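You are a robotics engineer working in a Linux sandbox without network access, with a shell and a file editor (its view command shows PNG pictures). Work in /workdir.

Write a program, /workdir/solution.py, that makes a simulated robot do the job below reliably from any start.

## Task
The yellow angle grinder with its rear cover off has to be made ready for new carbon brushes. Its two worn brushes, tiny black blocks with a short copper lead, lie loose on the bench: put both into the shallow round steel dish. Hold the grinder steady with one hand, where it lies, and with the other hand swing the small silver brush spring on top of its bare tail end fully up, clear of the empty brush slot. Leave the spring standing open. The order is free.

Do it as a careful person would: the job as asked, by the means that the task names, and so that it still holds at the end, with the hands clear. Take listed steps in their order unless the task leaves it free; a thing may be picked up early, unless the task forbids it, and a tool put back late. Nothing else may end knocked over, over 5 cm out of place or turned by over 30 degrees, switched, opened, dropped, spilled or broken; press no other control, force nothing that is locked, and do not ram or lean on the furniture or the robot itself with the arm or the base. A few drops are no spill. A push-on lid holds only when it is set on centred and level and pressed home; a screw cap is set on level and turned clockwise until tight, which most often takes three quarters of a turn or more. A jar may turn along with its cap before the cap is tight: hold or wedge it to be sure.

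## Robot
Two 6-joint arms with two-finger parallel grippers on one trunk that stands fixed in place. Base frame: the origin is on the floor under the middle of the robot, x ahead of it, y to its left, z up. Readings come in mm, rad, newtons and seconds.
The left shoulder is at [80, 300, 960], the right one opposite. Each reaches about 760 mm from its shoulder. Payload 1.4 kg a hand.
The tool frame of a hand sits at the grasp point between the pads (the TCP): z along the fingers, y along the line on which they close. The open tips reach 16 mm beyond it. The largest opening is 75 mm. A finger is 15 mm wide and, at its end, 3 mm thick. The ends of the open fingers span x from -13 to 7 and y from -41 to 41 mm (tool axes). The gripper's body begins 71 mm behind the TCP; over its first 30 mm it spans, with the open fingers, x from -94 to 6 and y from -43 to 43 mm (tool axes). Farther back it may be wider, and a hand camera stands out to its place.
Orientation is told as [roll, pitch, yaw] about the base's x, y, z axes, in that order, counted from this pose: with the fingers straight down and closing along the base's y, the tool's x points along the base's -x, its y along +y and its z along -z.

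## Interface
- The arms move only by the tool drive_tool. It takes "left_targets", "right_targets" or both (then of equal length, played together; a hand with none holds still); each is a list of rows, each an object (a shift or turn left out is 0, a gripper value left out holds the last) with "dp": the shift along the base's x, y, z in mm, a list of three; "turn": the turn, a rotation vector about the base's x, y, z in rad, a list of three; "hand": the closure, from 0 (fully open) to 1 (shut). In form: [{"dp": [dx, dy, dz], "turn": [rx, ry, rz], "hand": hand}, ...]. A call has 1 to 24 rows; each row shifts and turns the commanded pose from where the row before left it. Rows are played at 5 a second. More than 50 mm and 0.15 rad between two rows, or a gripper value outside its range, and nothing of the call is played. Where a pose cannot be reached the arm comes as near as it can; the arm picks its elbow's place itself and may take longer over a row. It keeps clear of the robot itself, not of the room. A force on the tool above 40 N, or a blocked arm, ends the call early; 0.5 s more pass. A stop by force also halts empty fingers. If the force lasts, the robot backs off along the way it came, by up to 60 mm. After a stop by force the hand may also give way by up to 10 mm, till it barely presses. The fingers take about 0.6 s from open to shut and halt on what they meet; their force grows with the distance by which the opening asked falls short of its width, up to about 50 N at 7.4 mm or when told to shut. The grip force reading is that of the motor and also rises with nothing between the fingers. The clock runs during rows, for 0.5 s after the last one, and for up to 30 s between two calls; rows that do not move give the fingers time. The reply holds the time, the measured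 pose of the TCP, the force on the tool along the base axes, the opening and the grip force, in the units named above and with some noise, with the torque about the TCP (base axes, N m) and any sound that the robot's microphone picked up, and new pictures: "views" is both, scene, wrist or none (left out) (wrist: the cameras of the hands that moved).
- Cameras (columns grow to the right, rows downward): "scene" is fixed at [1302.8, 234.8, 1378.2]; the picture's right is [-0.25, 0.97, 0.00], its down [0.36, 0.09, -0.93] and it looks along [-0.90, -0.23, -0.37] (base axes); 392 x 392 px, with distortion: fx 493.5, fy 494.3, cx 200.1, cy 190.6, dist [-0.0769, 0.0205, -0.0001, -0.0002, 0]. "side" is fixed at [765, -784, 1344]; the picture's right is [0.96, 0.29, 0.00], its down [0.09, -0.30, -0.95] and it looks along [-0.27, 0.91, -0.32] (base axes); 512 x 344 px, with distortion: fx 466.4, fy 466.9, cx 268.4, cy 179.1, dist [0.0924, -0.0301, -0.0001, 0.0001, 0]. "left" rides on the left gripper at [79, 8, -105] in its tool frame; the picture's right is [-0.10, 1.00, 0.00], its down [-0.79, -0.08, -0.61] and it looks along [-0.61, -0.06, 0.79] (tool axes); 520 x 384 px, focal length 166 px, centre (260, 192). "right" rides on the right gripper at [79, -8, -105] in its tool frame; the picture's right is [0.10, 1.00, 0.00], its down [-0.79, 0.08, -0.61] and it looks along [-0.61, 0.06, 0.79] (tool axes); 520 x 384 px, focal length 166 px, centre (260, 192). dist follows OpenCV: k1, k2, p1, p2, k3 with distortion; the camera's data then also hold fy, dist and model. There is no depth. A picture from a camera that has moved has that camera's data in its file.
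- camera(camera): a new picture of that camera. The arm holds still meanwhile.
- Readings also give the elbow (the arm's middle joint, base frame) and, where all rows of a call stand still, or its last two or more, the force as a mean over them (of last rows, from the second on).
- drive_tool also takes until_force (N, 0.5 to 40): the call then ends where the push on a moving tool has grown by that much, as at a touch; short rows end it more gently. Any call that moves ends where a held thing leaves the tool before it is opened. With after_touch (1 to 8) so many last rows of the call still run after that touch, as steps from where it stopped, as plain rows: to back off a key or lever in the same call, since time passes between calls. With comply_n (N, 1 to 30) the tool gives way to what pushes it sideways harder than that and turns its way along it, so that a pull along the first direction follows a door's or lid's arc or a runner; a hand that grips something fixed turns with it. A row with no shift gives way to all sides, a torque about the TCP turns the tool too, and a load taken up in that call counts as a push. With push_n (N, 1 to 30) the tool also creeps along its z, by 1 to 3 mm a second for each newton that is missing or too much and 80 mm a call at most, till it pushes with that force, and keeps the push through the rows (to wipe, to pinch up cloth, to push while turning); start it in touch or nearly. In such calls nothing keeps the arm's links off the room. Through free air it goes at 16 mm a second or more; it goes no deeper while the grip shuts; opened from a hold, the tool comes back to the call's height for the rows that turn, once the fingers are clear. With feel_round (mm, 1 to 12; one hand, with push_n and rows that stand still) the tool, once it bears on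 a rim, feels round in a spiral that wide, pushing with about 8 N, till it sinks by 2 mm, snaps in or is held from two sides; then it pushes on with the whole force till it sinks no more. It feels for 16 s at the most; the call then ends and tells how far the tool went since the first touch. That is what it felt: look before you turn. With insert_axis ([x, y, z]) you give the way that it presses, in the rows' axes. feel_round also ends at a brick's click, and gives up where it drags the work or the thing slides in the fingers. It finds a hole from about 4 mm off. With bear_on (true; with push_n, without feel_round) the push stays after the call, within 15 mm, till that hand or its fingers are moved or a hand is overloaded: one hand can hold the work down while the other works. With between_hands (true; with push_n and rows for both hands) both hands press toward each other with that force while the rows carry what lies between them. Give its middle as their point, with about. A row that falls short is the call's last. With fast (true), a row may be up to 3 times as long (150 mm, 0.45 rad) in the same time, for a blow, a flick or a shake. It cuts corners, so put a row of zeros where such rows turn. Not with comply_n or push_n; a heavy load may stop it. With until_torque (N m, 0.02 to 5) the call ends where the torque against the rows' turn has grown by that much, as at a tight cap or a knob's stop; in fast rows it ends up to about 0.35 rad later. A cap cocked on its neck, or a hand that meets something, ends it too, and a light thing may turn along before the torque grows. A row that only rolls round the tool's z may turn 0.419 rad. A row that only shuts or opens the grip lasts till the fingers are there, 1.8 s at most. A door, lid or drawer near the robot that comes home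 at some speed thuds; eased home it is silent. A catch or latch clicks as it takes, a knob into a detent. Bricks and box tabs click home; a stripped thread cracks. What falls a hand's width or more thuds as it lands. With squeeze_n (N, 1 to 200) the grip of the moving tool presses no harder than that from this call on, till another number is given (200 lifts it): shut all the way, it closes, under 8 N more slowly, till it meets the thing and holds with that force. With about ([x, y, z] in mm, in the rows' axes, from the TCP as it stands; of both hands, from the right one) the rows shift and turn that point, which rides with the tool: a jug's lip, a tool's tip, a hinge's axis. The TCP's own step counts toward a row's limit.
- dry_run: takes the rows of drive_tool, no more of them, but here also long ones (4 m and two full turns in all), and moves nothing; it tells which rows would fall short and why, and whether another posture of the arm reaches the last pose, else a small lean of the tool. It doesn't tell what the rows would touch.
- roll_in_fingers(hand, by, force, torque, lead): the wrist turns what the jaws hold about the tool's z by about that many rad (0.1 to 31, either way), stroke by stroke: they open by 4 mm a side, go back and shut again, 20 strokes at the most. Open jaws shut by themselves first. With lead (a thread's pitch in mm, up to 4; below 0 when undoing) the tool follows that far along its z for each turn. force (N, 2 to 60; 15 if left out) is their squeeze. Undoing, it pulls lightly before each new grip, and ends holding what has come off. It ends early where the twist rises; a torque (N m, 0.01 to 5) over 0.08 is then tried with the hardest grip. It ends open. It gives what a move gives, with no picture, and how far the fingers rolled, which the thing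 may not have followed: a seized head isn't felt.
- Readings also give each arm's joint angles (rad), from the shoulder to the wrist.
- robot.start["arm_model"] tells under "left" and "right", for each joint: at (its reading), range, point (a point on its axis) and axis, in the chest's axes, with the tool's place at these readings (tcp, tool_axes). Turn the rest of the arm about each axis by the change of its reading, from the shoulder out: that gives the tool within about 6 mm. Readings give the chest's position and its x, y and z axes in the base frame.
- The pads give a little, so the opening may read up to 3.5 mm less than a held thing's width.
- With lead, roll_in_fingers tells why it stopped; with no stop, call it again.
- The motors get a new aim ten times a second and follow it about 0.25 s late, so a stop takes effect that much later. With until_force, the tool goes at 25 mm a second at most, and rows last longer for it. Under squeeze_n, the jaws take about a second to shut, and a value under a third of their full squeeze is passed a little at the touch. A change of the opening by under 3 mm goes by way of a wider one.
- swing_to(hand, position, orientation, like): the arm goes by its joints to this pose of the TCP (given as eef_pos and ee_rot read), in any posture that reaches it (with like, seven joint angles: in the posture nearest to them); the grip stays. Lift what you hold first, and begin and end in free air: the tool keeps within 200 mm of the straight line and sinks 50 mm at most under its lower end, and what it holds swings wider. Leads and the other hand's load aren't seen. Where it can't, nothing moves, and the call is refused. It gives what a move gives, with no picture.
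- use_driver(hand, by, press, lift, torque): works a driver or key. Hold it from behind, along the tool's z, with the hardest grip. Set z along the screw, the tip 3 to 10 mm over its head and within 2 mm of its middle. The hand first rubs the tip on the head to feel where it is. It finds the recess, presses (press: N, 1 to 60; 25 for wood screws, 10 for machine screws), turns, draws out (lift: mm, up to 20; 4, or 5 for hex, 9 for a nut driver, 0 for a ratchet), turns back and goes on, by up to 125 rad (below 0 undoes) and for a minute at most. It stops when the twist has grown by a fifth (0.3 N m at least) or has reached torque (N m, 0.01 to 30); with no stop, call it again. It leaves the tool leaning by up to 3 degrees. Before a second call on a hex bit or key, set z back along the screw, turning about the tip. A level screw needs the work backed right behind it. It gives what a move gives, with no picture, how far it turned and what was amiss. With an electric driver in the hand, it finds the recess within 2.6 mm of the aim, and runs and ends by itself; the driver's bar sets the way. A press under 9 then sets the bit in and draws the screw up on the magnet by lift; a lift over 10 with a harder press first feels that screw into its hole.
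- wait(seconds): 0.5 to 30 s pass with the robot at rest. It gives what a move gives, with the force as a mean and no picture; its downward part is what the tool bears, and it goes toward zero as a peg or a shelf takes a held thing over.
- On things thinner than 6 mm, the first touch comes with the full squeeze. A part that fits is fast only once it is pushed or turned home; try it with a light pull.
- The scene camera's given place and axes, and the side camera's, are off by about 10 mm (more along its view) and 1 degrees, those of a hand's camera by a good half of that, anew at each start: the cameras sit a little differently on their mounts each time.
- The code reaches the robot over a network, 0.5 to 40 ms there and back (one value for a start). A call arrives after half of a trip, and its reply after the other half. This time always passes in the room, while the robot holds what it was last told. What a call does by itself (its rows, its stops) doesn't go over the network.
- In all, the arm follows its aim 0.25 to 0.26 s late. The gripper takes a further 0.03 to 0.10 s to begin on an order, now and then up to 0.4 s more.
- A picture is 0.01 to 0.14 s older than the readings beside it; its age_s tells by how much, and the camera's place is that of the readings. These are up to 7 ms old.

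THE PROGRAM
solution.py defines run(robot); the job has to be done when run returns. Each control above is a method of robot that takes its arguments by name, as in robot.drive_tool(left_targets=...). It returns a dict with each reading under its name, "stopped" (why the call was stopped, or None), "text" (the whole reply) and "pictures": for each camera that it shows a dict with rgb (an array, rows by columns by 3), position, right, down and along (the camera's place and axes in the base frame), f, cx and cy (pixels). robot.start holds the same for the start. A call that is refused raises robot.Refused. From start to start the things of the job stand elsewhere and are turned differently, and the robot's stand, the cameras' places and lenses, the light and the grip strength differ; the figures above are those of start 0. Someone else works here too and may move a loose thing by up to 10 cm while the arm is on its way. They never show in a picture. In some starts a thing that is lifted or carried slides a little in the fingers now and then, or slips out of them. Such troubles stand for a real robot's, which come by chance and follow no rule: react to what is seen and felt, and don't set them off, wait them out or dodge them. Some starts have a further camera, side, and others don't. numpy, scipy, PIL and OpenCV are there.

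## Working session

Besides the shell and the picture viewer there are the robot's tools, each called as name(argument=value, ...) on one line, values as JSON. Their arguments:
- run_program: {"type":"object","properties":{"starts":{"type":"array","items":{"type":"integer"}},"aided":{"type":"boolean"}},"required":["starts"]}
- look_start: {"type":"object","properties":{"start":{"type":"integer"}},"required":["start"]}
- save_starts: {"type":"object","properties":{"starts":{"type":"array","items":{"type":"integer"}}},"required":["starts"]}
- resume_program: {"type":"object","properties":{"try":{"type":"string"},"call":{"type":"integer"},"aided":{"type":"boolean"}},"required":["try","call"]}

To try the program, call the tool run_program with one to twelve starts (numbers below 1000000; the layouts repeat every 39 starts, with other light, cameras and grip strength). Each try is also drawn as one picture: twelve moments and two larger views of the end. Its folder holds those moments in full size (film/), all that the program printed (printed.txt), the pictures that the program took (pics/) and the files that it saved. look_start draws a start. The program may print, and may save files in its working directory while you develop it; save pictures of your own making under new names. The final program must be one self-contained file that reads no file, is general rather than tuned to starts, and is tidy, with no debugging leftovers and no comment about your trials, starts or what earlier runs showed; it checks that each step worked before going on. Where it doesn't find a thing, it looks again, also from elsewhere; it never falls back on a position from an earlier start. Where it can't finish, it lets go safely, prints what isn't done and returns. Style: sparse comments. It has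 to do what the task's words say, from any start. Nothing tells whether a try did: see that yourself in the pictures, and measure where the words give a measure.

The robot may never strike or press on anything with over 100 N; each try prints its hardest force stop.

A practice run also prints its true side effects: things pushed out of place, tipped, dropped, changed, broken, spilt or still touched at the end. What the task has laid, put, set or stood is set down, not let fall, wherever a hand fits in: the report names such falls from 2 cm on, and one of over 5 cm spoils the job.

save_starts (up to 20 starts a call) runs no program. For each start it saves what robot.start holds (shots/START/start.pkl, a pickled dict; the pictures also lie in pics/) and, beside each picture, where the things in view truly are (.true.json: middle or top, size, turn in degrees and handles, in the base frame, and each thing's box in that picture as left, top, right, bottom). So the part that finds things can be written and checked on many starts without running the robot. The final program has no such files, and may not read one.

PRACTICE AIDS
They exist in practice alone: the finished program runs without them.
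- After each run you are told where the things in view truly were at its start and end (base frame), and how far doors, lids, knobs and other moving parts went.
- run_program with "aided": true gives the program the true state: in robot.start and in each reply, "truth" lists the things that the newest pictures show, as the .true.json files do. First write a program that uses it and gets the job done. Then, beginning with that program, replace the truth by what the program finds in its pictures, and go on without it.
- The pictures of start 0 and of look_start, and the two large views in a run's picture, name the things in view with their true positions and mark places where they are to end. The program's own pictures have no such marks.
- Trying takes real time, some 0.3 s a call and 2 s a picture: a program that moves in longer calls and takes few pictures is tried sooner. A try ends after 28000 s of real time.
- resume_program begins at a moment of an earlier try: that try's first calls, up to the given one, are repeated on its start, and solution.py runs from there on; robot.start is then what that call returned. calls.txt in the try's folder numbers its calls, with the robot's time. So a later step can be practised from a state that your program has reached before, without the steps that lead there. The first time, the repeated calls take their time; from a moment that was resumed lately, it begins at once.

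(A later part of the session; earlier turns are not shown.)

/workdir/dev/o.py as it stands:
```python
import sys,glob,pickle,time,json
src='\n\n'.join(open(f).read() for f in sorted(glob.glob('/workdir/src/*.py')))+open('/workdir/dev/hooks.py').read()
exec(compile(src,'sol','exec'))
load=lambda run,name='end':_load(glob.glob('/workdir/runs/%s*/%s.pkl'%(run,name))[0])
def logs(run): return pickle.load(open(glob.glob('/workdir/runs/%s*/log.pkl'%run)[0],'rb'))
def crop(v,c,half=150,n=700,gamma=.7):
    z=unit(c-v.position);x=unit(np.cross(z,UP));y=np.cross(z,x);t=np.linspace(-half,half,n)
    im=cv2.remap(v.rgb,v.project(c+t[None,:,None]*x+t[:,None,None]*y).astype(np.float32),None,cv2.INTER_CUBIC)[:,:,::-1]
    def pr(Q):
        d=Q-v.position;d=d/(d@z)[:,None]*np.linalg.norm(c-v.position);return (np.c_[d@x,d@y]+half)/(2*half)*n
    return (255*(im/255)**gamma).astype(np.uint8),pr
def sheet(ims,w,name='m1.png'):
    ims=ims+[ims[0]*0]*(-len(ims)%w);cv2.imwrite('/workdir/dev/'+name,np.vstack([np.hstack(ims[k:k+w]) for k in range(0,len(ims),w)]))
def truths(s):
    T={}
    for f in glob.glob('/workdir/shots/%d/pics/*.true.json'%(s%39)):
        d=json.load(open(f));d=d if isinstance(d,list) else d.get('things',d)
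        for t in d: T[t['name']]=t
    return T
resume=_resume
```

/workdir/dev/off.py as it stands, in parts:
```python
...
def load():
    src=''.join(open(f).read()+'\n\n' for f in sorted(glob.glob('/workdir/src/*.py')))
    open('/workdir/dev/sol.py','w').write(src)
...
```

```bash
cd /workdir && python dev/verf.py 100 >/dev/null; cat dev/hooks.py | head -80; ls runs/100_start379 | head -20
```

```text
# ---- development hooks
import pickle as _pk, copy as _copy
np.set_printoptions(precision=1, suppress=True, linewidth=200)
class _Rec:
    def __init__(s, robot):
        s.r = robot; s.start = robot.start; s.Refused = robot.Refused; s.log = [robot.start]; s.calls = [None]
    def __getattr__(s, n):
        f = getattr(s.r, n)
        def g(**kw):
            r = f(**kw); s.log.append(r); s.calls.append((n, kw))
            if r["stopped"] or "out of reach" in r["text"]: print("[call %d: %s]" % (len(s.log) - 1, r["stopped"] or "reach"), end=" ")
            return r
        return g
_D = {"keep": [], "trace": []}
def _plain(o):
    if isinstance(o, (Arm, View, Area, Survey, Room, Rig)):
        if id(o) not in _D["memo"]:
            d = _D["memo"][id(o)] = {"__class__": type(o).__name__}
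            d.update({k: _plain(v) for k, v in o.__dict__.items() if k not in ("robot", "sift", "yellow", "contrast", "foreign", "light", "reply")})
        return _D["memo"][id(o)]
    if type(o) in (list, tuple): return type(o)(_plain(x) for x in o)
    return o
def _dump(o, name):
    _D["memo"] = {}
    _pk.dump(_plain(o), open(name, "wb"))
def KEEP(*a): _D["keep"].append(a)
def SNAP(rig, arm):
    if "snaps" in _D: _D["snaps"].append(rig.look(arm))
def TRACE(t): _D["trace"].append("%d:%s" % (len(_D["rig"].robot.log) - 1, t))
def MARK(name, rig=None):
    if rig: _D["rig"] = rig; return
    print("<%s call %d>" % (name, len(_D["rig"].robot.log) - 1))
    if name.startswith("brush"):
        if _D.get("save"): _dump(_D["rig"], name + ".pkl")
    elif name in ("map_room", "held"): _dump(_D["rig"], name + ".pkl")
def _finish(rec):
    _dump([_D["rig"], _D["keep"], _D["trace"]], "end.pkl")
    _pk.dump(([{k: v for k, v in r.items() if k != "pictures"} for r in rec.log], rec.calls), open("log.pkl", "wb"))
_run = run
def run(robot):
    import contextlib, io, re
    rec = _Rec(robot); out = io.StringIO()
    try:
        with contextlib.redirect_stdout(out): _run(rec)
    finally:
        t = out.getvalue(); open("dbg.txt", "w").write(t)
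        print("drags %d leads %d pinches %d shut %s releases %d hold %s pushes %s watch %s" % (t.count("dragged"), t.count("lead 0") + t.count("lead 1"), t.count("pinch cost"), " ".join(re.findall(r"shut (\S+)", t)), t.count("down ["),
              " ".join(re.findall(r"hold \[.*?\] \[.*?\] (\S+)", t)), " ".join(re.findall(r"after (\d+)", t)), " ".join(re.findall(r"watch \[.*?\] \S+ (\S+)", t))), *[m[:70] for m in re.findall(r"\[call.*|Not done.*|body anew.*", t)], sep="\n")
        _finish(rec)
def _load(name, robot=None):
    memo = {}
    def back(o):
        if isinstance(o, dict) and "__class__" in o:
            if id(o) not in memo:
                x = memo[id(o)] = object.__new__(globals()[o["__class__"]])
                x.__dict__.update({k: back(v) for k, v in o.items() if k != "__class__"})
                if isinstance(x, Arm): x.calibration = np.r_[x.calibration, np.zeros(UNKNOWNS - len(x.calibration))]; x.way = np.zeros(6); x.gripping = getattr(x, "gripping", False)
                if isinstance(x, View) and not hasattr(x, 'errors'): x.errors = x.arm.errors(x.q)
                if isinstance(x, View): x.light = np.log(x.rgb.astype(np.float32).mean(2) + 10)
                if isinstance(x, Survey): x.sift = Survey(x.arms).sift
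                if isinstance(x, Rig): x.robot = robot; _D["rig"] = x
            return memo[id(o)]
        if type(o) in (list, tuple): return type(o)(back(x) for x in o)
        return o
    return back(_pk.load(open(name, "rb")))
def _resume(run, call, robot, name="stow_brushes"):
    rig = _load("/workdir/runs/%s/%s.pkl" % (run, name), robot)
    log, calls = _pk.load(open("/workdir/runs/%s/log.pkl" % run, "rb"))
    for arm in rig.arms:
        arm.read(log[0]); P, R = arm.forward(arm.q)[:2]
        for r, (n, kw) in zip(log[1:call + 1], calls[1:]):
            if n != "drive_tool": continue
            arm.read(r)
            for row in kw.get(arm.name + "_targets", []): P, R = P + row["dp"], turn(row.get("turn", [0, 0, 0])) @ R
            if arm.name + "_targets" in kw and (r["stopped"] or "out of reach" in r["text"]): P, R = arm.forward(arm.q)[:2]
        aim = arm.q.copy()
        for _ in range(8):
            p, r, pts, ax = arm.forward(aim)
calls.txt
dbg.txt
end.pkl
film
film.png
held.pkl
log.pkl
map_room.pkl
pics
printed.txt
solution.py
```

View /workdir/dev/m1.png

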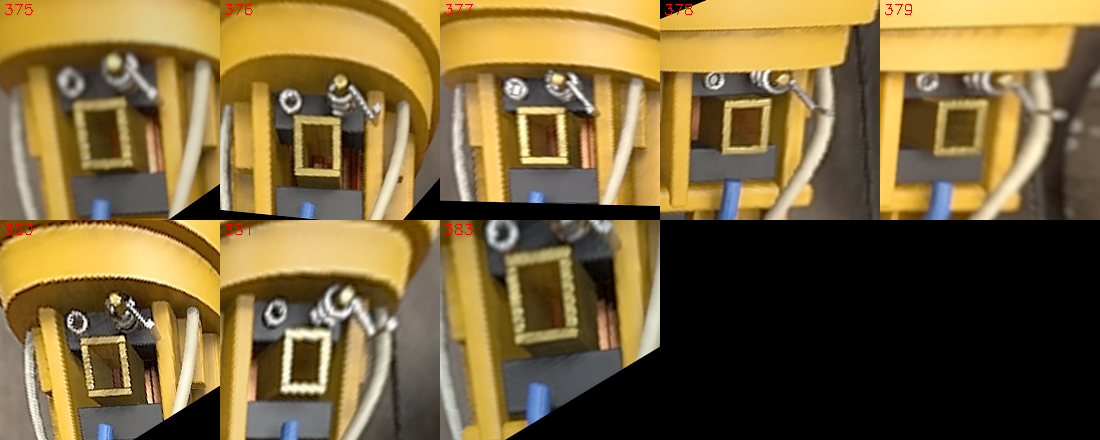

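```bash
cd /workdir && ls runs/100_start379/pics | grep png | awk -F_ '$1+0>=140 && $1+0<=185' | tr '\n' ' '; sed -n 145,175p runs/100_start379/calls.txt | cut -c1-100; cat dev/mont.py | head -30
```

```text
142_right.png 145_right.png 151_right.png 156_right.png 160_right.png 165_right.png 178_right.png 145 203.6 s drive_tool
146 205.3 s drive_tool
147 207.8 s drive_tool
148 209.9 s drive_tool
149 212.1 s drive_tool
150 213.6 s drive_tool
151 214.3 s drive_tool
152 214.3 s camera
153 217.2 s drive_tool
154 218.5 s drive_tool
155 220.0 s drive_tool
156 221.6 s drive_tool
157 223.5 s drive_tool
158 225.4 s drive_tool
159 226.2 s drive_tool
160 226.2 s camera
161 227.8 s drive_tool
162 233.1 s drive_tool
163 234.7 s drive_tool
164 236.6 s drive_tool
165 237.3 s drive_tool
166 237.3 s camera
167 238.2 s drive_tool
168 240.1 s drive_tool
169 241.4 s drive_tool
170 242.1 s drive_tool
171 242.1 s camera
172 243.5 s drive_tool
173 245.6 s drive_tool
174 246.9 s drive_tool
175 247.6 s drive_tool
import pickle,numpy as np,cv2,sys
cam=sys.argv[1]; ids=[int(x) for x in sys.argv[3:]]
ims=[]
for i in ids:
    s=pickle.load(open(f'shots/{i}/start.pkl','rb'))
    im=s['pictures'][cam]['rgb'].copy()
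    cv2.putText(im,str(i),(5,20),0,0.7,(255,255,0),2)
    ims.append(im)
n=4 if cam=='scene' else 3
while len(ims)%n: ims.append(ims[0]*0)
M=np.vstack([np.hstack(ims[k:k+n]) for k in range(0,len(ims),n)])
cv2.imwrite(sys.argv[2],M[...,::-1])
```

```bash
cd /workdir && ls runs/100_start379/pics | grep png | tr '\n' ' ' | cut -c1-900; python - <<'E'
import cv2,numpy as np,json,glob
fs=[f for f in sorted(glob.glob('/workdir/runs/100_start379/pics/*_right.png'),key=lambda f:int(f.split('/')[-1].split('_')[0])) if 85<=int(f.split('/')[-1].split('_')[0])<=160]
ims=[]
for f in fs:
    j=json.load(open(f[:-4]+'.json'));im=cv2.imread(f)
    try: P=np.array(j['position']);R=np.array([j['right'],j['down'],j['along']])
    except Exception as e: print(j);break
    c=R@(np.array([662,-8,940])-P);u,v=j['cx']+j['f']*c[0]/c[2],j['cy']+j['f']*c[1]/c[2]
    s=300/(j['f']*150/c[2])
    o=cv2.warpAffine(im,np.array([[s,0,150-s*u],[0,s,150-s*v]]),(300,300),flags=cv2.INTER_CUBIC)
    cv2.putText(o,f.split('/')[-1][:3],(3,15),0,0.5,(0,0,255));ims.append(o)
while len(ims)%5: ims.append(ims[0]*0)
cv2.imwrite('/workdir/dev/m1.png',np.vstack([np.hstack(ims[k:k+5]) for k in range(0,len(ims),5)]))
E
```

```text
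000_left.png 000_right.png 000_scene.png 000_side.png 010_left.png 014_left.png 017_left.png 021_left.png 024_left.png 028_left.png 032_left.png 035_left.png 039_left.png 042_right.png 046_right.png 049_right.png 053_right.png 056_right.png 060_right.png 064_right.png 067_right.png 071_right.png 077_right.png 084_right.png 088_right.png 094_right.png 1003_left.png 1009_right.png 1015_right.png 1018_right.png 1021_right.png 1024_right.png 1027_right.png 1030_right.png 1033_right.png 1036_right.png 1042_right.png 1045_right.png 1049_right.png 1052_right.png 1055_right.png 1059_left.png 105_right.png 1063_left.png 1066_left.png 1071_left.png 1079_right.png 1083_right.png 1088_right.png 1093_right.png 1097_right.png 1102_right.png 1107_right.png 1112_right.png 1117_right.png 1124_left.png 1127_left.png 1132_left.png 1138_left.png 1145_right.png 1169_right.png 1174_right.png 1179_right.png 11
```

View /workdir/dev/m1.png

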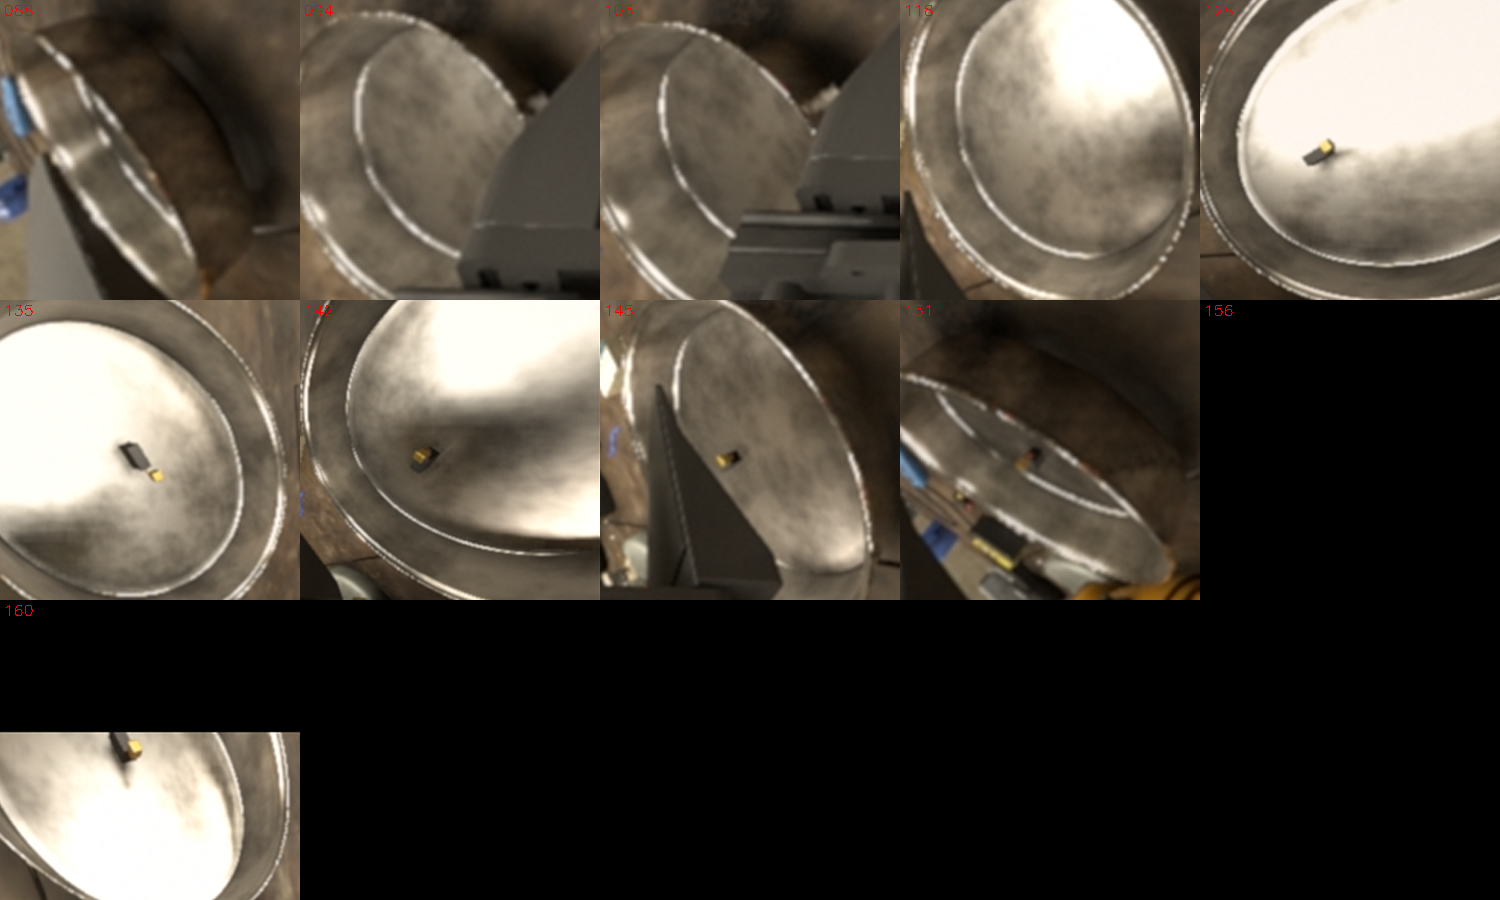

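```bash
cd /workdir && cat > dev/dishm.py <<'E'
import cv2,numpy as np,json,glob,sys
run,a,b=sys.argv[1],int(sys.argv[2]),int(sys.argv[3]);T=np.array([float(x) for x in sys.argv[4:7]]);ext=float(sys.argv[7])
n=lambda f:int(f.split('/')[-1].split('_')[0])
ims=[]
for f in sorted(glob.glob('/workdir/runs/%s/pics/*t.png'%run),key=n):
    if not a<=n(f)<=b: continue
    j=json.load(open(f[:-4]+'.json'));im=cv2.imread(f)
    P=np.array(j['position']);R=np.array([j['right'],j['down'],j['along']])
    c=R@(T-P);u,v=j['cx']+j['f']*c[0]/c[2],j['cy']+j['f']*c[1]/c[2]
    s=240/(j['f']*ext/c[2])
    o=cv2.warpAffine(im,np.array([[s,0,120-s*u],[0,s,120-s*v]]),(240,240),flags=cv2.INTER_CUBIC)
    cv2.putText(o,str(n(f)),(3,15),0,0.5,(0,0,255));ims.append(o)
while len(ims)%5: ims.append(ims[0]*0)
cv2.imwrite('/workdir/dev/m1.png',np.vstack([np.hstack(ims[k:k+5]) for k in range(0,len(ims),5)]))
E
python dev/dishm.py 100_start379 170 235 662 -8 940 110
```

```text
(no output)
```

View /workdir/dev/m1.png

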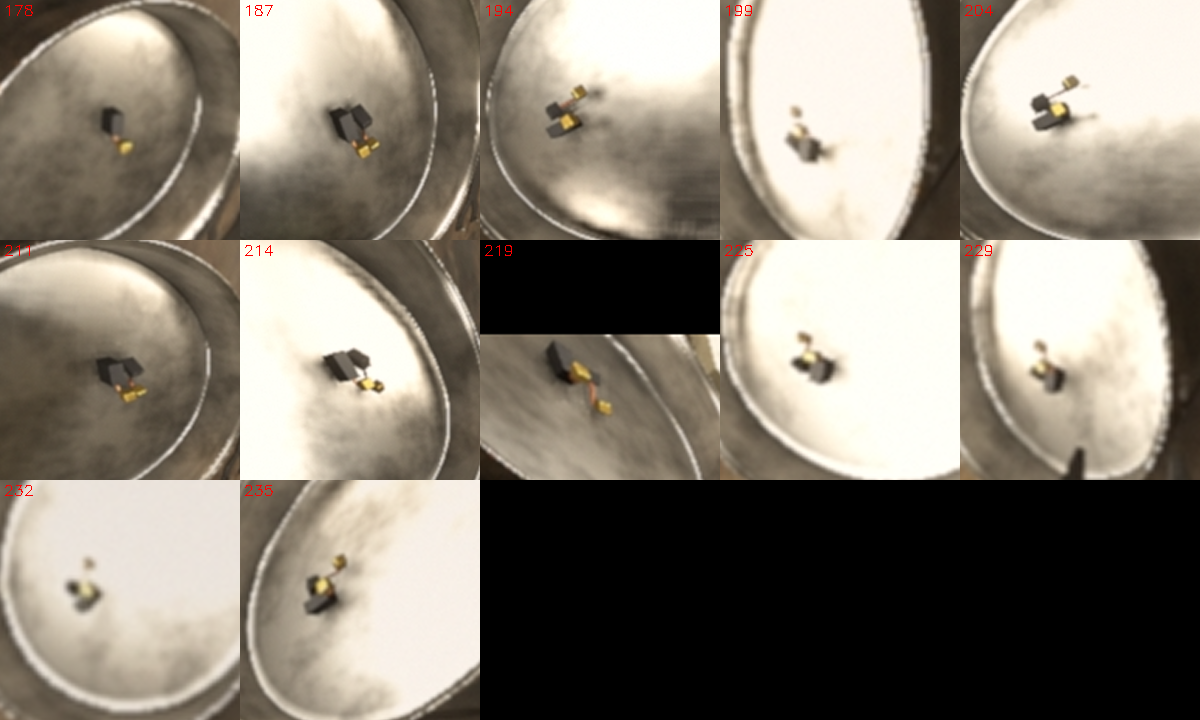

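```bash
cd /workdir && grep -ln "count_terminals\|DISH_FLOOR" dev/*.py; ls -t dev/u*.py | head -20; cat $(grep -ln "DISH_FLOOR" dev/u*.py | tail -1); cat dev/sol.py
```

```text
dev/final_v7.py
dev/sol.py
dev/t55.py
dev/t56.py
dev/t60.py
dev/u6.py
dev/u13.py
dev/u12.py
dev/u11.py
dev/u9.py
dev/u10.py
dev/u8.py
dev/u7.py
dev/u6.py
dev/u5.py
dev/u4.py
dev/u3.py
dev/u2.py
dev/u1.py
exec(open('/workdir/dev/o.py').read())
import multiprocessing as mp
cv2.setNumThreads(1)
def scores(views,dish,bench,excl,n=3):
    points = grid(np.arange(-66.0, 67), np.arange(-66.0, 67), np.arange(1, 20, 1.5))
    points = points[np.hypot(*points.T[:2]) < 66] + [*dish[:2], bench + DISH_FLOOR]
    blurs = [1.1 * view.f / np.linalg.norm(view.position - dish) for view in views]
    brass = np.array([np.multiply(*view.sample(points, cv2.GaussianBlur(view.contrast["gold"], (0, 0), blur))) for view, blur in zip(views, blurs)])
    out=[]
    for count in range(n):
        score = (brass.mean(0) + np.sort(brass, 0)[-2]) / 2
        out.append(score.max());best = points[score.argmax()]
        for values, view in zip(brass, views):
            values[np.linalg.norm(np.cross(points - best, unit(best - view.position)), axis=1) < excl] = 0
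    return out
def one(run):
    if '<map_room' not in open('/workdir/runs/%s/dbg.txt'%run).read(): return []
    rig,keep,_=load(run);log,calls=logs(run);V=rig.survey.views;n=0;grip=False;rel=[]
    for i,c in enumerate(calls):
        if c is None: continue
        if c[0]=='camera': n+=1;continue
        for side in('left','right'):
            h=c[1].get(side+'_targets',[{}])[0].get('hand')
            if h is None: continue
            if h<1 and grip and 1.2<log[i-1][side+'_gripper_width']<16 and i-grip>3: rel.append(n)
            grip=i if h==1 else False
    out=[]
    for k,n in enumerate(rel[:2]):
        views=V[n:n+3];d,f=find_dish(views,Area(rig.room.dish-100,rig.room.dish+100,2),rig.room.bench)
        out.append((run,k+1,[scores(views,d,rig.room.bench,e) for e in(7,9,11,13)]))
    return out
if __name__=='__main__':
    np.set_printoptions(precision=2)
    runs=[d.split('/')[3] for d in sorted(glob.glob('/workdir/runs/*/end.pkl'))]
    R=sum(mp.Pool(2,maxtasksperchild=1).map(one,runs,1),[])
    for j in range(4):
        print(np.sort([s[j][k-1] for r,k,s in R])[:8],np.sort([s[j][k] for r,k,s in R])[::-1][:8])
"""Put the worn brushes into the dish, then hold the grinder and open its brush spring.

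All lengths are in mm and all angles in rad.  The arms' readings are off by
several degrees, so each arm is calibrated against its own camera as it goes.
"""
import functools

import cv2
import numpy as np
from scipy import ndimage, signal, sparse
from scipy.optimize import least_squares, minimize
from scipy.sparse.csgraph import connected_components
from scipy.spatial.transform import Rotation

UP = np.array([0.0, 0.0, 1.0])
FINGERS_DOWN = np.diag([-1.0, 1.0, -1.0])
MAX_OPENING, PUSH_OPENING, FINGER_SPHERES = 75.0, 26.0, 46
# Along a finger: z, half its thickness, and the x of its slanted edge.
FINGER_SECTIONS = [(13, 2, -7), (7, 2.5, -10), (0, 3.2, -13), (-8, 4, -20), (-17, 5, -30), (-27, 6.3, -42),
                   (-38, 7.7, -55), (-50, 9.2, -70), (-62, 11, -86)]
FINGERTIP_OUTLINE = np.array([[-5.5, 0, 14.3], [5.5, 0.3, 15.3], [5.5, 2.5, 15.3], [7.5, 6, -4.7]])

PINCH_OPENING, PINCH_POINT, TIP_CORNERS = 15.0, np.array([0.5, 0, 12.0]), ([-5.5, 5.5], [-1, 1], [15.0])

WORKSPACE = (260, -560), (900, 520)
# First looks of the right hand, mirrored for the left: bearing, reach and height; swing, lean and roll.
LOOKS = [(0.3, 350, 1120, -0.7, 1.3, -1.0), (0.1, 470, 1100, 0.6, 0.6, -1.2), (0.1, 510, 1110, 0.3, 0.6, -1.5),
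         (0.0, 660, 1120, 0.5, 1.3, -1.1), (0.5, 540, 1110, -0.2, 0.8, -1.5), (0.45, 500, 1100, 0.0, 0.7, 0.0),
         (0.4, 510, 1120, -0.6, 0.7, 1.3), (0.7, 510, 1120, -0.3, 1.2, 1.5), (0.0, 380, 1110, 0.6, 0.7, 1.5)]
DISH_RADIUS, DISH_HEIGHT, DISH_FLOOR = 74.0, 41.0, 14.0
TRAVEL_GAP, RELEASE_HEIGHT, RELEASE_OPENING = 32.0, DISH_FLOOR + 16, 13.0

# The grinder's frame: the origin is the top of the spring's post, y runs toward the gear head.
GRINDER_TILT, POST_HEIGHT = np.radians(8.6), 53.0
GRINDER_AXIS = np.array([-5.0, 0.0, -25.5])
BODY_SECTIONS = np.array([[-60, 17, 28], [-40, 18, 30], [-20, 20, 32], [15, 33, 33], [32, 33, 33],
                          [50, 33, 33], [68, 33, 33], [82, 33, 33], [114, 35, 42]], float)
BODY_END, HEAD_GRIP = 123.0, (-5, 182, -15)
SPRING_SHUT, SPRING_SWING, SPRING_LENGTH, SPRING_LEVEL = np.radians(-118.5), np.radians(80), 10.1, -0.5
SPRING_OPEN, PUSH_END, FINGERTIP_THICKNESS = np.radians(74), 7.3, 2.8
# Patches on top of the tail: x from and to, y from and to, z, and how much red they show.
HOLDER_PATCHES = [(-9, 0, -5.8, -5.7, -2.8, 1), (-9, 0, -15.8, -15.7, -2.8, 1), (-9, -8.9, -14.4, -6, -2.8, 1),
                  (-0.5, -0.4, -14.4, -6, -2.8, 1), (-7.15, -2, -13.8, -7, -2.8, 0), (-8.4, -1, -17.8, -17.7, -2.8, 0),
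                  (-11, -10.9, -14.4, -6, -2.8, 0), (1.5, 1.6, -14.4, -6, -2.8, 0), (-0.3, 0, 0, 0.1, 0, 1)]
TAIL_PATCHES = HOLDER_PATCHES + [(-18.5, -16, -26, 1, -4.3, 1), (6, 8.5, -22, 1, -4.3, 1), (-20, 10, -27.5, -26, -7, 1),
                                 (-13, 3, -22, -19, -6.8, 0), (-8, -4, -3, 0, -6, 0)]


class Failure(Exception):
    """A step could not be carried out."""


# ---------------------------------------------------------------- geometry

def turn(vector):
    return Rotation.from_rotvec(vector).as_matrix()


def turn_vector(matrix):
    return Rotation.from_matrix(matrix).as_rotvec()


def unit(v):
    return v / np.linalg.norm(v, axis=-1, keepdims=True)


def wrap(angle):
    return (angle + np.pi) % (2 * np.pi) - np.pi


def heading(angle):
    return np.stack([np.cos(angle), np.sin(angle), np.zeros_like(angle)], -1)


def skew(v):
    s = np.zeros(v.shape[:-1] + (3, 3))
    s[..., 0, 1], s[..., 0, 2], s[..., 1, 2] = -v[..., 2], v[..., 1], -v[..., 0]
    return s - np.swapaxes(s, -1, -2)


def grid(*axes):
    return np.stack(np.meshgrid(*axes, indexing="ij"), -1).reshape(-1, len(axes))


def attitude(azimuth, lean, roll=0.0):
    """Tool axes with the fingers leaning out of the vertical toward the azimuth."""
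    angles = np.stack(np.broadcast_arrays(azimuth, -np.asarray(lean), -np.asarray(roll)), -1)
    return Rotation.from_euler("ZYZ", angles).as_matrix() @ FINGERS_DOWN


# -------------------------------------------------------------------- arms

class Arm:
    """Kinematics of one arm, and what has been learnt about its errors."""

    BACKLASH = np.radians([0.13, 0, 0, 0, 0, 0])

    def __init__(self, start, name):
        self.name = name
        model = start["arm_model"][name]
        chest, axes = np.array(start["chest position"]), np.array(start["chest axes"])
        self.joints = [i for i, a in enumerate(model["axis"]) if np.any(a)]
        self.zero = np.array(model["at"])[self.joints]
        self.limits = np.array(model["range"])[self.joints]
        self.points = np.array(model["point"])[self.joints] @ axes + chest
        self.axes = unit(np.array(model["axis"])[self.joints] @ axes)
        self.tcp = np.array(model["tcp"]) @ axes + chest
        self.tool = turn(turn_vector((np.array(model["tool_axes"]) @ axes).T))
        p, a = self.points, self.axes
        wrist = p[5] + a[5] * ((p[4] - p[5]) @ a[5])
        self.wrist_in_tool = (wrist - self.tcp) @ self.tool
        self.lengths = [np.linalg.norm(v) for v in (p[2] - p[1], p[3] - p[2], wrist - p[3])]
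        self.shape_zero = self._shape(self.tcp, self.tool)[0]
        self.signs = np.sign([wrap(self._shape(*self.forward(self.zero + 0.05 * e)[:2])[0]
                                   - self.shape_zero) @ e for e in np.eye(6)])

        self.q, self.play = self.zero, np.zeros(6)
        self.read(start)
        self.play = np.zeros(6)
        picture = start["pictures"][name]
        position, rotation = self.forward(self.q)[:2]
        camera = turn(turn_vector(np.array([picture[k] for k in ("right", "down", "along")]).T))
        self.focal, self.centre = picture["f"], np.array([picture["cx"], picture["cy"]]) - 0.5
        self.picture_shape = picture["rgb"].shape[:2]
        self.lens_nominal = (picture["position"] - position) @ rotation, rotation.T @ camera
        # Joint offsets, sag under gravity, shift and turn of the camera on its mount.
        self.calibration = np.zeros(18)
        self.aim = self.q.copy()

    def read(self, reply):
        self.position = np.array(reply[self.name + "_eef_pos"])
        self.rotation = Rotation.from_euler("xyz", reply[self.name + "_ee_rot"]).as_matrix() @ FINGERS_DOWN
        self.opening = reply[self.name + "_gripper_width"]
        self.force = np.array(reply[self.name + "_force"])
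        q = np.array(reply[self.name + "_joint angles"])[self.joints]
        position, rotation, points, axes = self.forward(q)
        jacobian = np.vstack([np.cross(axes, position - points).T / 0.1, axes.T / 1e-3, np.eye(6) / 1e-3])
        error = np.r_[(self.position - position) / 0.1, turn_vector(self.rotation @ rotation.T) / 1e-3, np.zeros(6)]
        q = q + np.linalg.lstsq(jacobian, error, rcond=None)[0]
        self.q, self.play = q, np.clip(self.play - (q - self.q), -self.BACKLASH, self.BACKLASH)

    def forward(self, q):
        """Tool position and axes, and each joint's point and axis."""
        rotation, shift, points, axes = np.eye(3), np.zeros(3), [], []
        for point, axis, step in zip(self.points, self.axes, turn(self.axes * (q - self.zero)[:, None])):
            points.append(rotation @ point + shift)
            axes.append(rotation @ axis)
            shift = shift + rotation @ (point - step @ point)
            rotation = rotation @ step
        return rotation @ self.tcp + shift, rotation @ self.tool, np.array(points), np.array(axes)

    def _shape(self, position, rotation):
        """The six geometric angles of the arm for tool poses, and the cosine of the elbow's bend."""
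        upper, fore, hand = self.lengths
        wrist = position + rotation @ self.wrist_in_tool - self.points[0]
        azimuth = np.arctan2(wrist[..., 1], wrist[..., 0])
        out, side = heading(azimuth), heading(azimuth + np.pi / 2)
        x, z = rotation[..., 0], rotation[..., 2]
        lean = np.arctan2((z * out).sum(-1), -z[..., 2])
        shoulder = self.points[1] - self.points[0]
        r = np.hypot(wrist[..., 0], wrist[..., 1]) - np.hypot(*shoulder[:2]) - hand * np.sin(lean)
        h = wrist[..., 2] - shoulder[2] + hand * np.cos(lean)
        stretch = (r * r + h * h - upper ** 2 - fore ** 2) / (2 * upper * fore)
        bend = np.arccos(np.clip(stretch, -1, 1))
        rise = np.arctan2(r, h) - np.arctan2(fore * np.sin(bend), upper + fore * np.cos(bend))
        across = unit(np.cross(side, z))
        roll = np.arctan2((x * np.cross(z, across)).sum(-1), (x * across).sum(-1))
        swing = np.arcsin(np.clip((z * side).sum(-1), -1, 1))
        return np.stack([azimuth, rise, bend, np.pi - lean - rise - bend, swing, roll], -1), stretch

    def inverse(self, position, rotation):
        """Motor angles that truly bring the tool to these poses, and their margin to the arm's limits."""
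        shape, stretch = self._shape(position, rotation)
        q = self.zero + self.signs * wrap(shape - self.shape_zero) - self.calibration[:6] - self.play
        if q.ndim == 1:
            q = q - self.calibration[6:12] * self.levers(q)
        margin = np.minimum(q - self.limits[:, 0], self.limits[:, 1] - q).min(-1)
        return q, np.minimum(margin, (0.975 - stretch) * 2)

    def levers(self, q):
        """How strongly the hand's weight loads each joint."""
        position, rotation, points, axes = self.forward(q)
        load = np.cross(position + rotation @ [-45.0, 0.0, -110.0] - points, -UP)
        return (load * axes).sum(1) / [400, 400, 400, 130, 55, 55]

    def true_angles(self, q):
        return q + self.calibration[:6] + self.calibration[6:12] * self.levers(q) + self.play

    def pose(self, q=None):
        return self.forward(self.true_angles(self.q if q is None else q))[:2]

    def locate(self, point):
        position, rotation = self.pose()
        return position + rotation @ point

    def lens(self):
        """The camera's place and axes in the tool frame."""
        place, axes = self.lens_nominal
        return place + self.calibration[12:15], axes @ turn(self.calibration[15:])

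    def free_mask(self, opening):
        """The part of the camera's picture that the hand itself does not hide."""
        mask, (place, axes) = np.full(self.picture_shape, 255, np.uint8), self.lens()
        finger = np.array([[8, -2, 18], [-8, -2, 18], [8, 5, 18], [12, 24, -62], [14, 22, -76], [-92, -4, -66]])
        parts = [grid([-95, 12], [-50, 50], [-88, -62]), grid([-80, -8], [-35, 35], [-150, -85])]
        for part in parts + [(finger + [0, opening / 2, 0]) * [1, side, 1] for side in (-1, 1)]:
            local = (part - place) @ axes
            pixels = local[:, :2] / np.maximum(local[:, 2:], 10) * self.focal + self.centre
            cv2.fillConvexPoly(mask, cv2.convexHull(pixels.round().astype(np.int32)), 0)
        return mask

    def azimuth(self, point):
        d = np.asarray(point) - self.points[0]
        return np.arctan2(d[..., 1], d[..., 0])


# ------------------------------------------------- pictures and calibration

class View:
    """A picture of a hand camera and the place it was taken from."""

    def __init__(self, arm, picture):
        self.arm, self.rgb, self.f, self.centre = arm, picture["rgb"], arm.focal, arm.centre
        self.q, self.opening, self.levers = arm.q + arm.play, arm.opening, arm.levers(arm.q)
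        self.play = np.zeros(6)
        self.place()
        self.free = arm.free_mask(arm.opening)
        self.light = np.log(self.rgb.astype(np.float32).mean(2) + 10)

    def yellow(self):
        red, green, blue = cv2.split(self.rgb.astype(np.float32))
        return np.clip((np.minimum(red, 1.4 * green) - blue) / (red + 25) * 4 - 1.2, 0, 1)

    def contrast(self):
        """How much more like brass and like carbon each pixel is than its surroundings."""
        ratio = np.log((self.rgb + np.float32(10)) / (cv2.medianBlur(self.rgb, 41) + np.float32(10)))
        return (ratio @ np.float32([0.9, 0.7, -0.9])).clip(-0.3, 1), (ratio @ np.float32([-1.2, -0.4, 0.6])).clip(-0.1, 0.8)

    def foreign(self):
        """How surely each pixel shows something other than the bench around it."""
        ratio = np.log((cv2.GaussianBlur(self.rgb.astype(np.float32), (0, 0), 0.6) + 4) / (cv2.medianBlur(self.rgb, 41) + 4.0))
        blue, bright = ratio[..., 2] - ratio[..., 0], ratio.mean(2)
        sign = np.max([blue / 0.16, -blue / 0.35, np.abs(bright) / 0.8], 0).clip(0, 1)
        return ndimage.grey_closing(sign.astype(np.float32), 3)

    def place(self):
        """Update the pose; return its derivatives by the joints' play and by the calibration."""
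        arm = self.arm
        q = self.q + arm.calibration[:6] + arm.calibration[6:12] * self.levers + self.play
< truncated lines 309-919 >
...muth(point) + swing, lean, roll)

    def strain(self, arm, position, rotation, opening, allowance, comfort=20):
        """A cost that grows near the arm's limits and near obstacles; the fingers may come closer by the allowance."""
        q, margin = arm.inverse(position, rotation)
        cost, k = np.full(len(q), np.inf), margin > 0
        things, bench = self.clearances(arm, position[k], rotation[k], opening)
        things[:, :FINGER_SPHERES] += allowance
        gap = np.minimum(things.min(1), bench[:, FINGER_SPHERES:].min(1))
        cost[k] = np.where(gap < 0, np.inf, 1.5 * (0.9 - q[k, 2]).clip(0) ** 2 + 0.3 * (1 - margin[k] / 0.1).clip(0)
                           + 2 * (1 - gap / comfort).clip(0) ** 2)
        return cost

    def vantage(self, arm, target, directions, distances, extent, steepness=0.6, bias=np.zeros(3)):
        """Motor angles for a close, open view of the target from a direction unlike the given ones."""
        n, rng = 12000, self.rng
        elevation = np.arcsin(rng.uniform(np.sin(steepness), 1, n))[:, None]
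        direction = heading(rng.uniform(-np.pi, np.pi, n)) * np.cos(elevation) + UP * np.sin(elevation)
        distance = rng.uniform(*distances, n)
        rotation = self.attitudes(arm, target, n)
        place, lens = arm.lens()
        position = target + direction * distance[:, None] - rotation @ place
        q, margin = arm.inverse(position, rotation)
        local = -np.einsum("ni,nij->nj", direction, rotation @ lens)
        depth = np.maximum(local[:, 2], 0.01)
        pixels = local[:, :2] / depth[:, None] * arm.focal + arm.centre
        room_in_picture = ndimage.distance_transform_edt(np.pad(arm.free_mask(arm.opening), 1))
        room_in_picture = ndimage.map_coordinates(room_in_picture, pixels.T[::-1] + 1, order=0)
        good = np.nonzero((margin > 0.04) & (room_in_picture > extent * arm.focal / distance / depth ** 1.5))[0]
        good = good[self.clearance(arm, position[good], rotation[good], arm.opening) > 24]
        good = good[self.room.in_sight(target, target + direction[good])]
        if not len(good):
            return None, None
        novelty = np.min([np.linalg.norm(direction - d, axis=1) for d in directions] + [np.full(n, 0.65)], 0)
        cost = np.log(distance * depth ** 0.5) - 2.5 * novelty + 0.08 * np.abs(q - arm.q).max(1) - direction @ bias
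        best = good[cost[good].argmin()]
        return arm.inverse(position[best], rotation[best])[0], direction[best]

    def inspect(self, arm, target, count, distances=(90, 260), extent=30, **preferences):
        """Take pictures of the target from several sides."""
        views, directions = [], []
        for _ in range(count):
            q, direction = self.vantage(arm, target, directions, distances, extent, **preferences)
            if q is not None and self.travel(arm, q):
                views.append(self.look(arm))
                directions.append(direction)
        self.survey.solve()
        return views


# ------------------------------------------------------------------ the job

def plan_hold(rig, arm, grinder):
    """A pose of the open hand astride the gear head, with its camera toward the tail."""
    along, about, side = grid(np.arange(0, 0.75, 0.05), np.arange(-0.6, 0.61, 0.03), [-1, 1]).T
    tilt = Rotation.from_euler("YX", np.c_[about, -along]).as_matrix()
    rotation = grinder_axes(grinder[3]) @ tilt @ attitude(np.pi / 2, 0)
    position = np.broadcast_to(on_grinder(grinder, [HEAD_GRIP])[0], (len(along), 3))
    margin = np.minimum(arm.inverse(position, rotation)[1], arm.inverse(position - 45 * rotation[..., 2], rotation)[1])
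    gaps = np.minimum(*rig.clearances(arm, position, rotation, MAX_OPENING))[:, FINGER_SPHERES:].min(1)
    cost = np.abs(about) + 0.3 * np.abs(along - 0.4) - 2 * np.minimum(margin, 0.1)
    cost[(margin < 0.02) | (gaps < 8)] = np.inf
    if np.isinf(cost.min()):
        raise Failure("the gear head is out of reach")
    print("hold", along[cost.argmin()], about[cost.argmin()], margin[cost.argmin()], gaps[cost.argmin()])
    return position[0], rotation[cost.argmin()]


def hold_grinder(rig, arm):
    room = rig.room
    views = rig.inspect(arm, on_grinder(room.grinder, [[-5, 80, 0]])[0], 3, (110, 260), 55, steepness=0.9)
    room.grinder, fit = climb(lambda poses: body_score(views, poses, 2.5), room.grinder, [4, 4, 1, 0.04])
    print("body", room.grinder, fit, [v.support for v in views])
    position, rotation = plan_hold(rig, arm, room.grinder)
    above = position - 50 * rotation[:, 2]
    rig.travel(arm, arm.inverse(above, rotation)[0])
    print(rig.settle(arm, above, np.zeros(3), 1.5))
    rig.glide(arm, position, rotation)
    print(arm.pose()[0] - position, arm.force)
    print(rig.settle(arm, position, np.zeros(3), 2))
    rig.drive(arm, [], opening=0, rest=7, squeeze_n=20)
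    print(arm.pose()[0] - position, arm.force, arm.opening, rig.reply[arm.name + "_finger_force"], rig.reply["stopped"])


def plan_push(rig, arm, grinder):
    """Tool axes that lay one fingertip's edge flat across the spring's way, and the middle of that edge."""
    bearing, lean, side = grid(np.arange(0.2, 0.7, 0.05), np.arange(0.1, 1.2, 0.05), [-1, 1]).T
    rotation = grinder_axes(grinder[3]) @ attitude(bearing, lean, side * np.pi / 2) @ turn([0, 0.09, 0])
    edge = np.outer(side, [0, -PUSH_OPENING / 2, 0]) + [0, 0, 14.8]
    cost = lean + 1.5 * bearing
    for point in on_grinder(grinder, [[-12, -10, 15], [12, -9, 0]]):
        position = point - np.einsum("nij,nj->ni", rotation, edge)
        q, margin = arm.inverse(position, rotation)
        gaps = np.minimum(*rig.clearances(arm, position, rotation, PUSH_OPENING))[:, FINGER_SPHERES:].min(1)
        cost[(margin < 0.04) | (q[:, 2] < 0.7) | (gaps < 6)] = np.inf
    if np.isinf(cost.min()):
        raise Failure("the spring is out of reach")
    print("push", bearing[cost.argmin()], lean[cost.argmin()], side[cost.argmin()], gaps[cost.argmin()])
    return rotation[cost.argmin()], edge[cost.argmin()]


def push_spring(rig, arm, angle, height, beyond):
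    """Sweep a fingertip over the brush holder at this height, against the spring's tab."""
    room = rig.room
    rotation, edge = plan_push(rig, arm, room.grinder)

    def at(*point):
        return on_grinder(room.grinder, [point])[0]

    def approach(*point, **options):
        rig.glide(arm, at(*point) - rotation @ edge, rotation, **options)

    rig.travel(arm, arm.inverse(at(-10, -24, 22) - rotation @ edge, rotation)[0], opening=PUSH_OPENING)
    view = rig.look(arm)
    old = room.grinder
    room.grinder, fit = climb(lambda poses: tail_score([view], poses, TAIL_PATCHES), room.grinder, [2, 2, 0, 0], 7, 200)
    print("sight", room.grinder - old, fit)

    level = height + FINGERTIP_THICKNESS * abs(rotation[2, 1])
    start, end = SPRING_LENGTH * np.cos(SPRING_SHUT + angle) - 4.5, PUSH_END + beyond
    approach(start, -10, 14)
    approach(start, -10, level + 1, step=4)
    print("start", level, rig.settle(arm, at(start, -10, level), edge))
    farthest, stalled = -np.inf, 0
    for _ in range(60):
        x, y, z = (arm.locate(edge) - room.grinder[:3]) @ grinder_axes(room.grinder[3])
        print('%.1f,%.1f,%.1f:%s' % (x, y, z, TRUTH()), end=' ')
        if x > end or stalled > 3:
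            break
        ahead = 0 if abs(z - level) > 1.2 else min(2, end + 1 - x)
        farthest, stalled = (x, 0) if x > farthest + 0.4 else (farthest, stalled + (ahead > 0))
        rig.nudge(arm, at(x + ahead, np.interp(x, [0, 6], [-9.7, -8.5]), level) - arm.locate(edge), edge)
    approach(x - 1, y, 30)


def watch_spring(rig, arm):
    """Place the grinder by close looks at its tail; return the spring's angle."""
    room = rig.room
    for doubt in (4, 8, 12):
        views = rig.inspect(arm, on_grinder(room.grinder, [[-4, -8, 0]])[0], 3, (60, 200), 25, bias=np.array([0, -0.4, 0.3]))
        pose, fit = fit_tail(views, room.grinder, doubt) if len(views) > 1 else (None, 0)
        print("watch", pose - room.grinder, fit, spring_angle(views, pose), TRUTH())
        if fit > 0.7:
            room.grinder = pose
            return spring_angle(views, pose)[0]
    raise Failure("the brush holder is not to be seen")


def open_spring(rig, arm, angle):
    """Push from high up first, since a finger too low would catch on the holder."""
    height, beyond = 0.8, 0.0
    for _ in range(8):
        if angle > SPRING_OPEN:
            return
        push_spring(rig, arm, angle if angle > 0.3 else 0, height, beyond)
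        before, angle = angle, watch_spring(rig, arm)
        if angle - before < 0.3:
            height -= 1.2
        elif angle < SPRING_OPEN:
            height, beyond = height - 0.6, beyond + 1
    raise Failure("the spring does not stand open")


# --------------------------------------------------------------- the brushes

def hover_point(target, rotation):
    return target - 20 * rotation[..., 2] + 14 * UP


def plan_pinch(rig, arm, terminal, solids):
    """Tool axes for pinching a brush by its terminal, and where the pinch point goes."""
    count, room = 60000, rig.room
    rotation = rig.attitudes(arm, terminal, count)
    slip = rig.rng.uniform([-3, 0, -2], [3, 0, 1.5], (count, 3))
    target = terminal - np.einsum("nij,nj->ni", rotation, slip)
    corners = grid(*TIP_CORNERS) * [1, PINCH_OPENING / 2 + FINGERTIP_THICKNESS, 1] - PINCH_POINT
    raised = (room.bench - target[:, 2] - (rotation[:, 2] @ corners.T).min(1)).clip(0)
    target += raised[:, None] * UP
    x, y, z = np.einsum("ni,nij->jn", terminal - target, rotation)
    cost = 0.04 * x ** 2 + 0.1 * y ** 2 + 0.12 * (z + 1).clip(0) ** 2 + 0.8 * rotation[:, 2, 1] ** 2

    position, hover = target - rotation @ PINCH_POINT, hover_point(target, rotation) - rotation @ PINCH_POINT
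    cost[(arm.inverse(position, rotation)[1] <= 0) | (arm.inverse(hover, rotation)[1] <= 0)] = np.inf
    k = np.argsort(cost)[:min(np.isfinite(cost).sum(), 4000)]
    cost, target, rotation, position, hover = cost[k], target[k], rotation[k], position[k], hover[k]
    cost += np.maximum(*(rig.strain(arm, p, rotation, PINCH_OPENING, 14) for p in (position, hover)))
    cost += 2 * ~room.in_sight(terminal, hover + rotation @ arm.lens()[0])

    x, y, z = np.moveaxis((solids[::2] - position[:, None]) @ rotation, -1, 0)
    beside, across = np.maximum(np.abs(x) - 6, z - 15), np.abs(y) - PINCH_OPENING / 2
    entering = (1 - np.max([beside, -across, across - 6], 0) / 2.5).clip(0, 1).sum(1)
    closing = (1 - np.max([beside, across, 3.5 - np.abs(y)], 0) / 1.5).clip(0, 1).sum(1)
    cost += 0.3 * np.log1p(entering / 2) + 0.12 * np.log1p(closing / 2)
    if not np.isfinite(cost).any():
        raise Failure("a brush is out of reach")
    k = cost.argmin()
    print("pinch cost %.2f lean %.2f tilt %.2f enter %.1f close %.1f bend %.2f" % (cost[k], np.arccos(-rotation[k, 2, 2]), rotation[k, 2, 1], entering[k], closing[k], arm.inverse(position[k], rotation[k])[0][2]),
          "gap %.1f" % np.minimum(*rig.clearances(arm, position[k], rotation[k], PINCH_OPENING))[FINGER_SPHERES:].min(), (terminal - target[k]) @ rotation[k])
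    return target[k], rotation[k]


def sight_terminal(view, terminal):
    """How far the terminal shows from its expected place, at its own height, and how clearly."""
    area = Area(terminal - 18, terminal + 18, 0.4)
    brass = spots(blend([view], lambda v: v.contrast[0], area, terminal[2]), area, 1.3, 8, 2)
    brass[area.distance(terminal) > 8] = 0
    return np.r_[area.xy.reshape(-1, 2)[brass.argmax()] - terminal[:2], 0], brass.max()


def pick_brush(rig, arm, terminal, solids):
    """Pinch the brush by its terminal and lift it; return whether it is held."""
    target, rotation = plan_pinch(rig, arm, terminal, solids)
    back, offset = -rotation[:, 2], rotation @ PINCH_POINT
    hover = hover_point(target, rotation)
    rig.travel(arm, arm.inverse(hover - offset, rotation)[0], opening=PINCH_OPENING)
    rig.settle(arm, hover, PINCH_POINT, 2.5)
    shift, clarity = sight_terminal(rig.look(arm), terminal)
    print("sight", shift, clarity)
    if clarity < 0.2:
        return False
    target = target + shift
    rig.glide(arm, target + 12 * back - offset, rotation, step=4)
    e1 = rig.settle(arm, target + 10 * back, PINCH_POINT, 1.5)
    t1 = TRUTH()
    rig.glide(arm, target - offset, rotation, step=3)
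    e0, t0 = (arm.locate(PINCH_POINT) - target) @ rotation, TRUTH()
    e2 = rig.settle(arm, target, PINCH_POINT, 1.4)
    print("settled %.1f %.1f" % (e1, e2), e0, t1, t0, TRUTH())
    rig.drive(arm, [], opening=0, rest=7, squeeze_n=15)
    print("shut", arm.opening, TRUTH())
    rig.glide(arm, hover + shift + 8 * UP - offset, rotation, step=5)
    print("lifted", arm.opening, TRUTH())
    rig.last = target, rotation
    return arm.opening > 1.5


def plan_release(rig, arm, taken):
    """A place just over the dish's floor, apart from the taken ones, and tool axes that reach it."""
    room, count = rig.room, 60000
    radius, bearing, extra = rig.rng.uniform([0, 0, -25], [40, 2 * np.pi, 25], (count, 3)).T
    target = np.r_[room.dish[:2], room.bench] + radius[:, None] * heading(bearing) + np.outer(RELEASE_HEIGHT + extra.clip(0), UP)
    rotation = rig.attitudes(arm, room.dish, count)
    cost = rig.strain(arm, target - rotation @ PINCH_POINT, rotation, RELEASE_OPENING, 0, 10)
    cost += 0.2 * (radius / 36) ** 2 + (extra.clip(0) / 12) ** 2 + 0.03 * np.linalg.norm(rotation - arm.pose()[1], axis=(1, 2)) ** 2
    for offset in taken:
        cost += (1 - np.linalg.norm((target - room.dish - offset)[:, :2], axis=1) / 35).clip(0) ** 2 * 3
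    if np.isinf(cost.min()):
        raise Failure("the dish is out of reach")
    k = cost.argmin()
    position = target - rotation @ PINCH_POINT
    print("release cost %.2f lean %.2f tilt %.2f bend %.2f" % (cost[k], np.arccos(-rotation[k, 2, 2]), rotation[k, 2, 1], arm.inverse(position[k], rotation[k])[0][2]),
          "gap %.1f" % rig.clearances(arm, position[k], rotation[k], RELEASE_OPENING)[0].min(), target[k] - room.dish+[0,0,room.dish[2]-room.bench])
    return target[k], rotation[k]


def place_brush(rig, arm, taken):
    target, rotation = plan_release(rig, arm, taken)
    q = arm.inverse(target - rotation @ PINCH_POINT, rotation)[0]
    rig.travel(arm, q - 0.1 * arm.signs[1] * np.eye(6)[1])
    view = rig.look(arm)
    dish, fit = find_dish([view], Area(rig.room.dish - 120, rig.room.dish + 120, 2), rig.room.bench)
    print("dish", dish - rig.room.dish, fit, arm.opening, TRUTH())
    rig.glide(arm, target + 8 * UP - rotation @ PINCH_POINT, rotation, step=8)
    rig.glide(arm, target - rotation @ PINCH_POINT, rotation, step=4)
    print(arm.locate(PINCH_POINT) - target, rig.settle(arm, target, PINCH_POINT, 2.5), arm.opening, TRUTH())
    rig.drive(arm, [], opening=RELEASE_OPENING, rest=4)
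    print(TRUTH())
    taken.append(target - rig.room.dish)
    rig.sweep(arm, q - 0.1 * arm.signs[1] * np.eye(6)[1], step=10)
    print(TRUTH())
```

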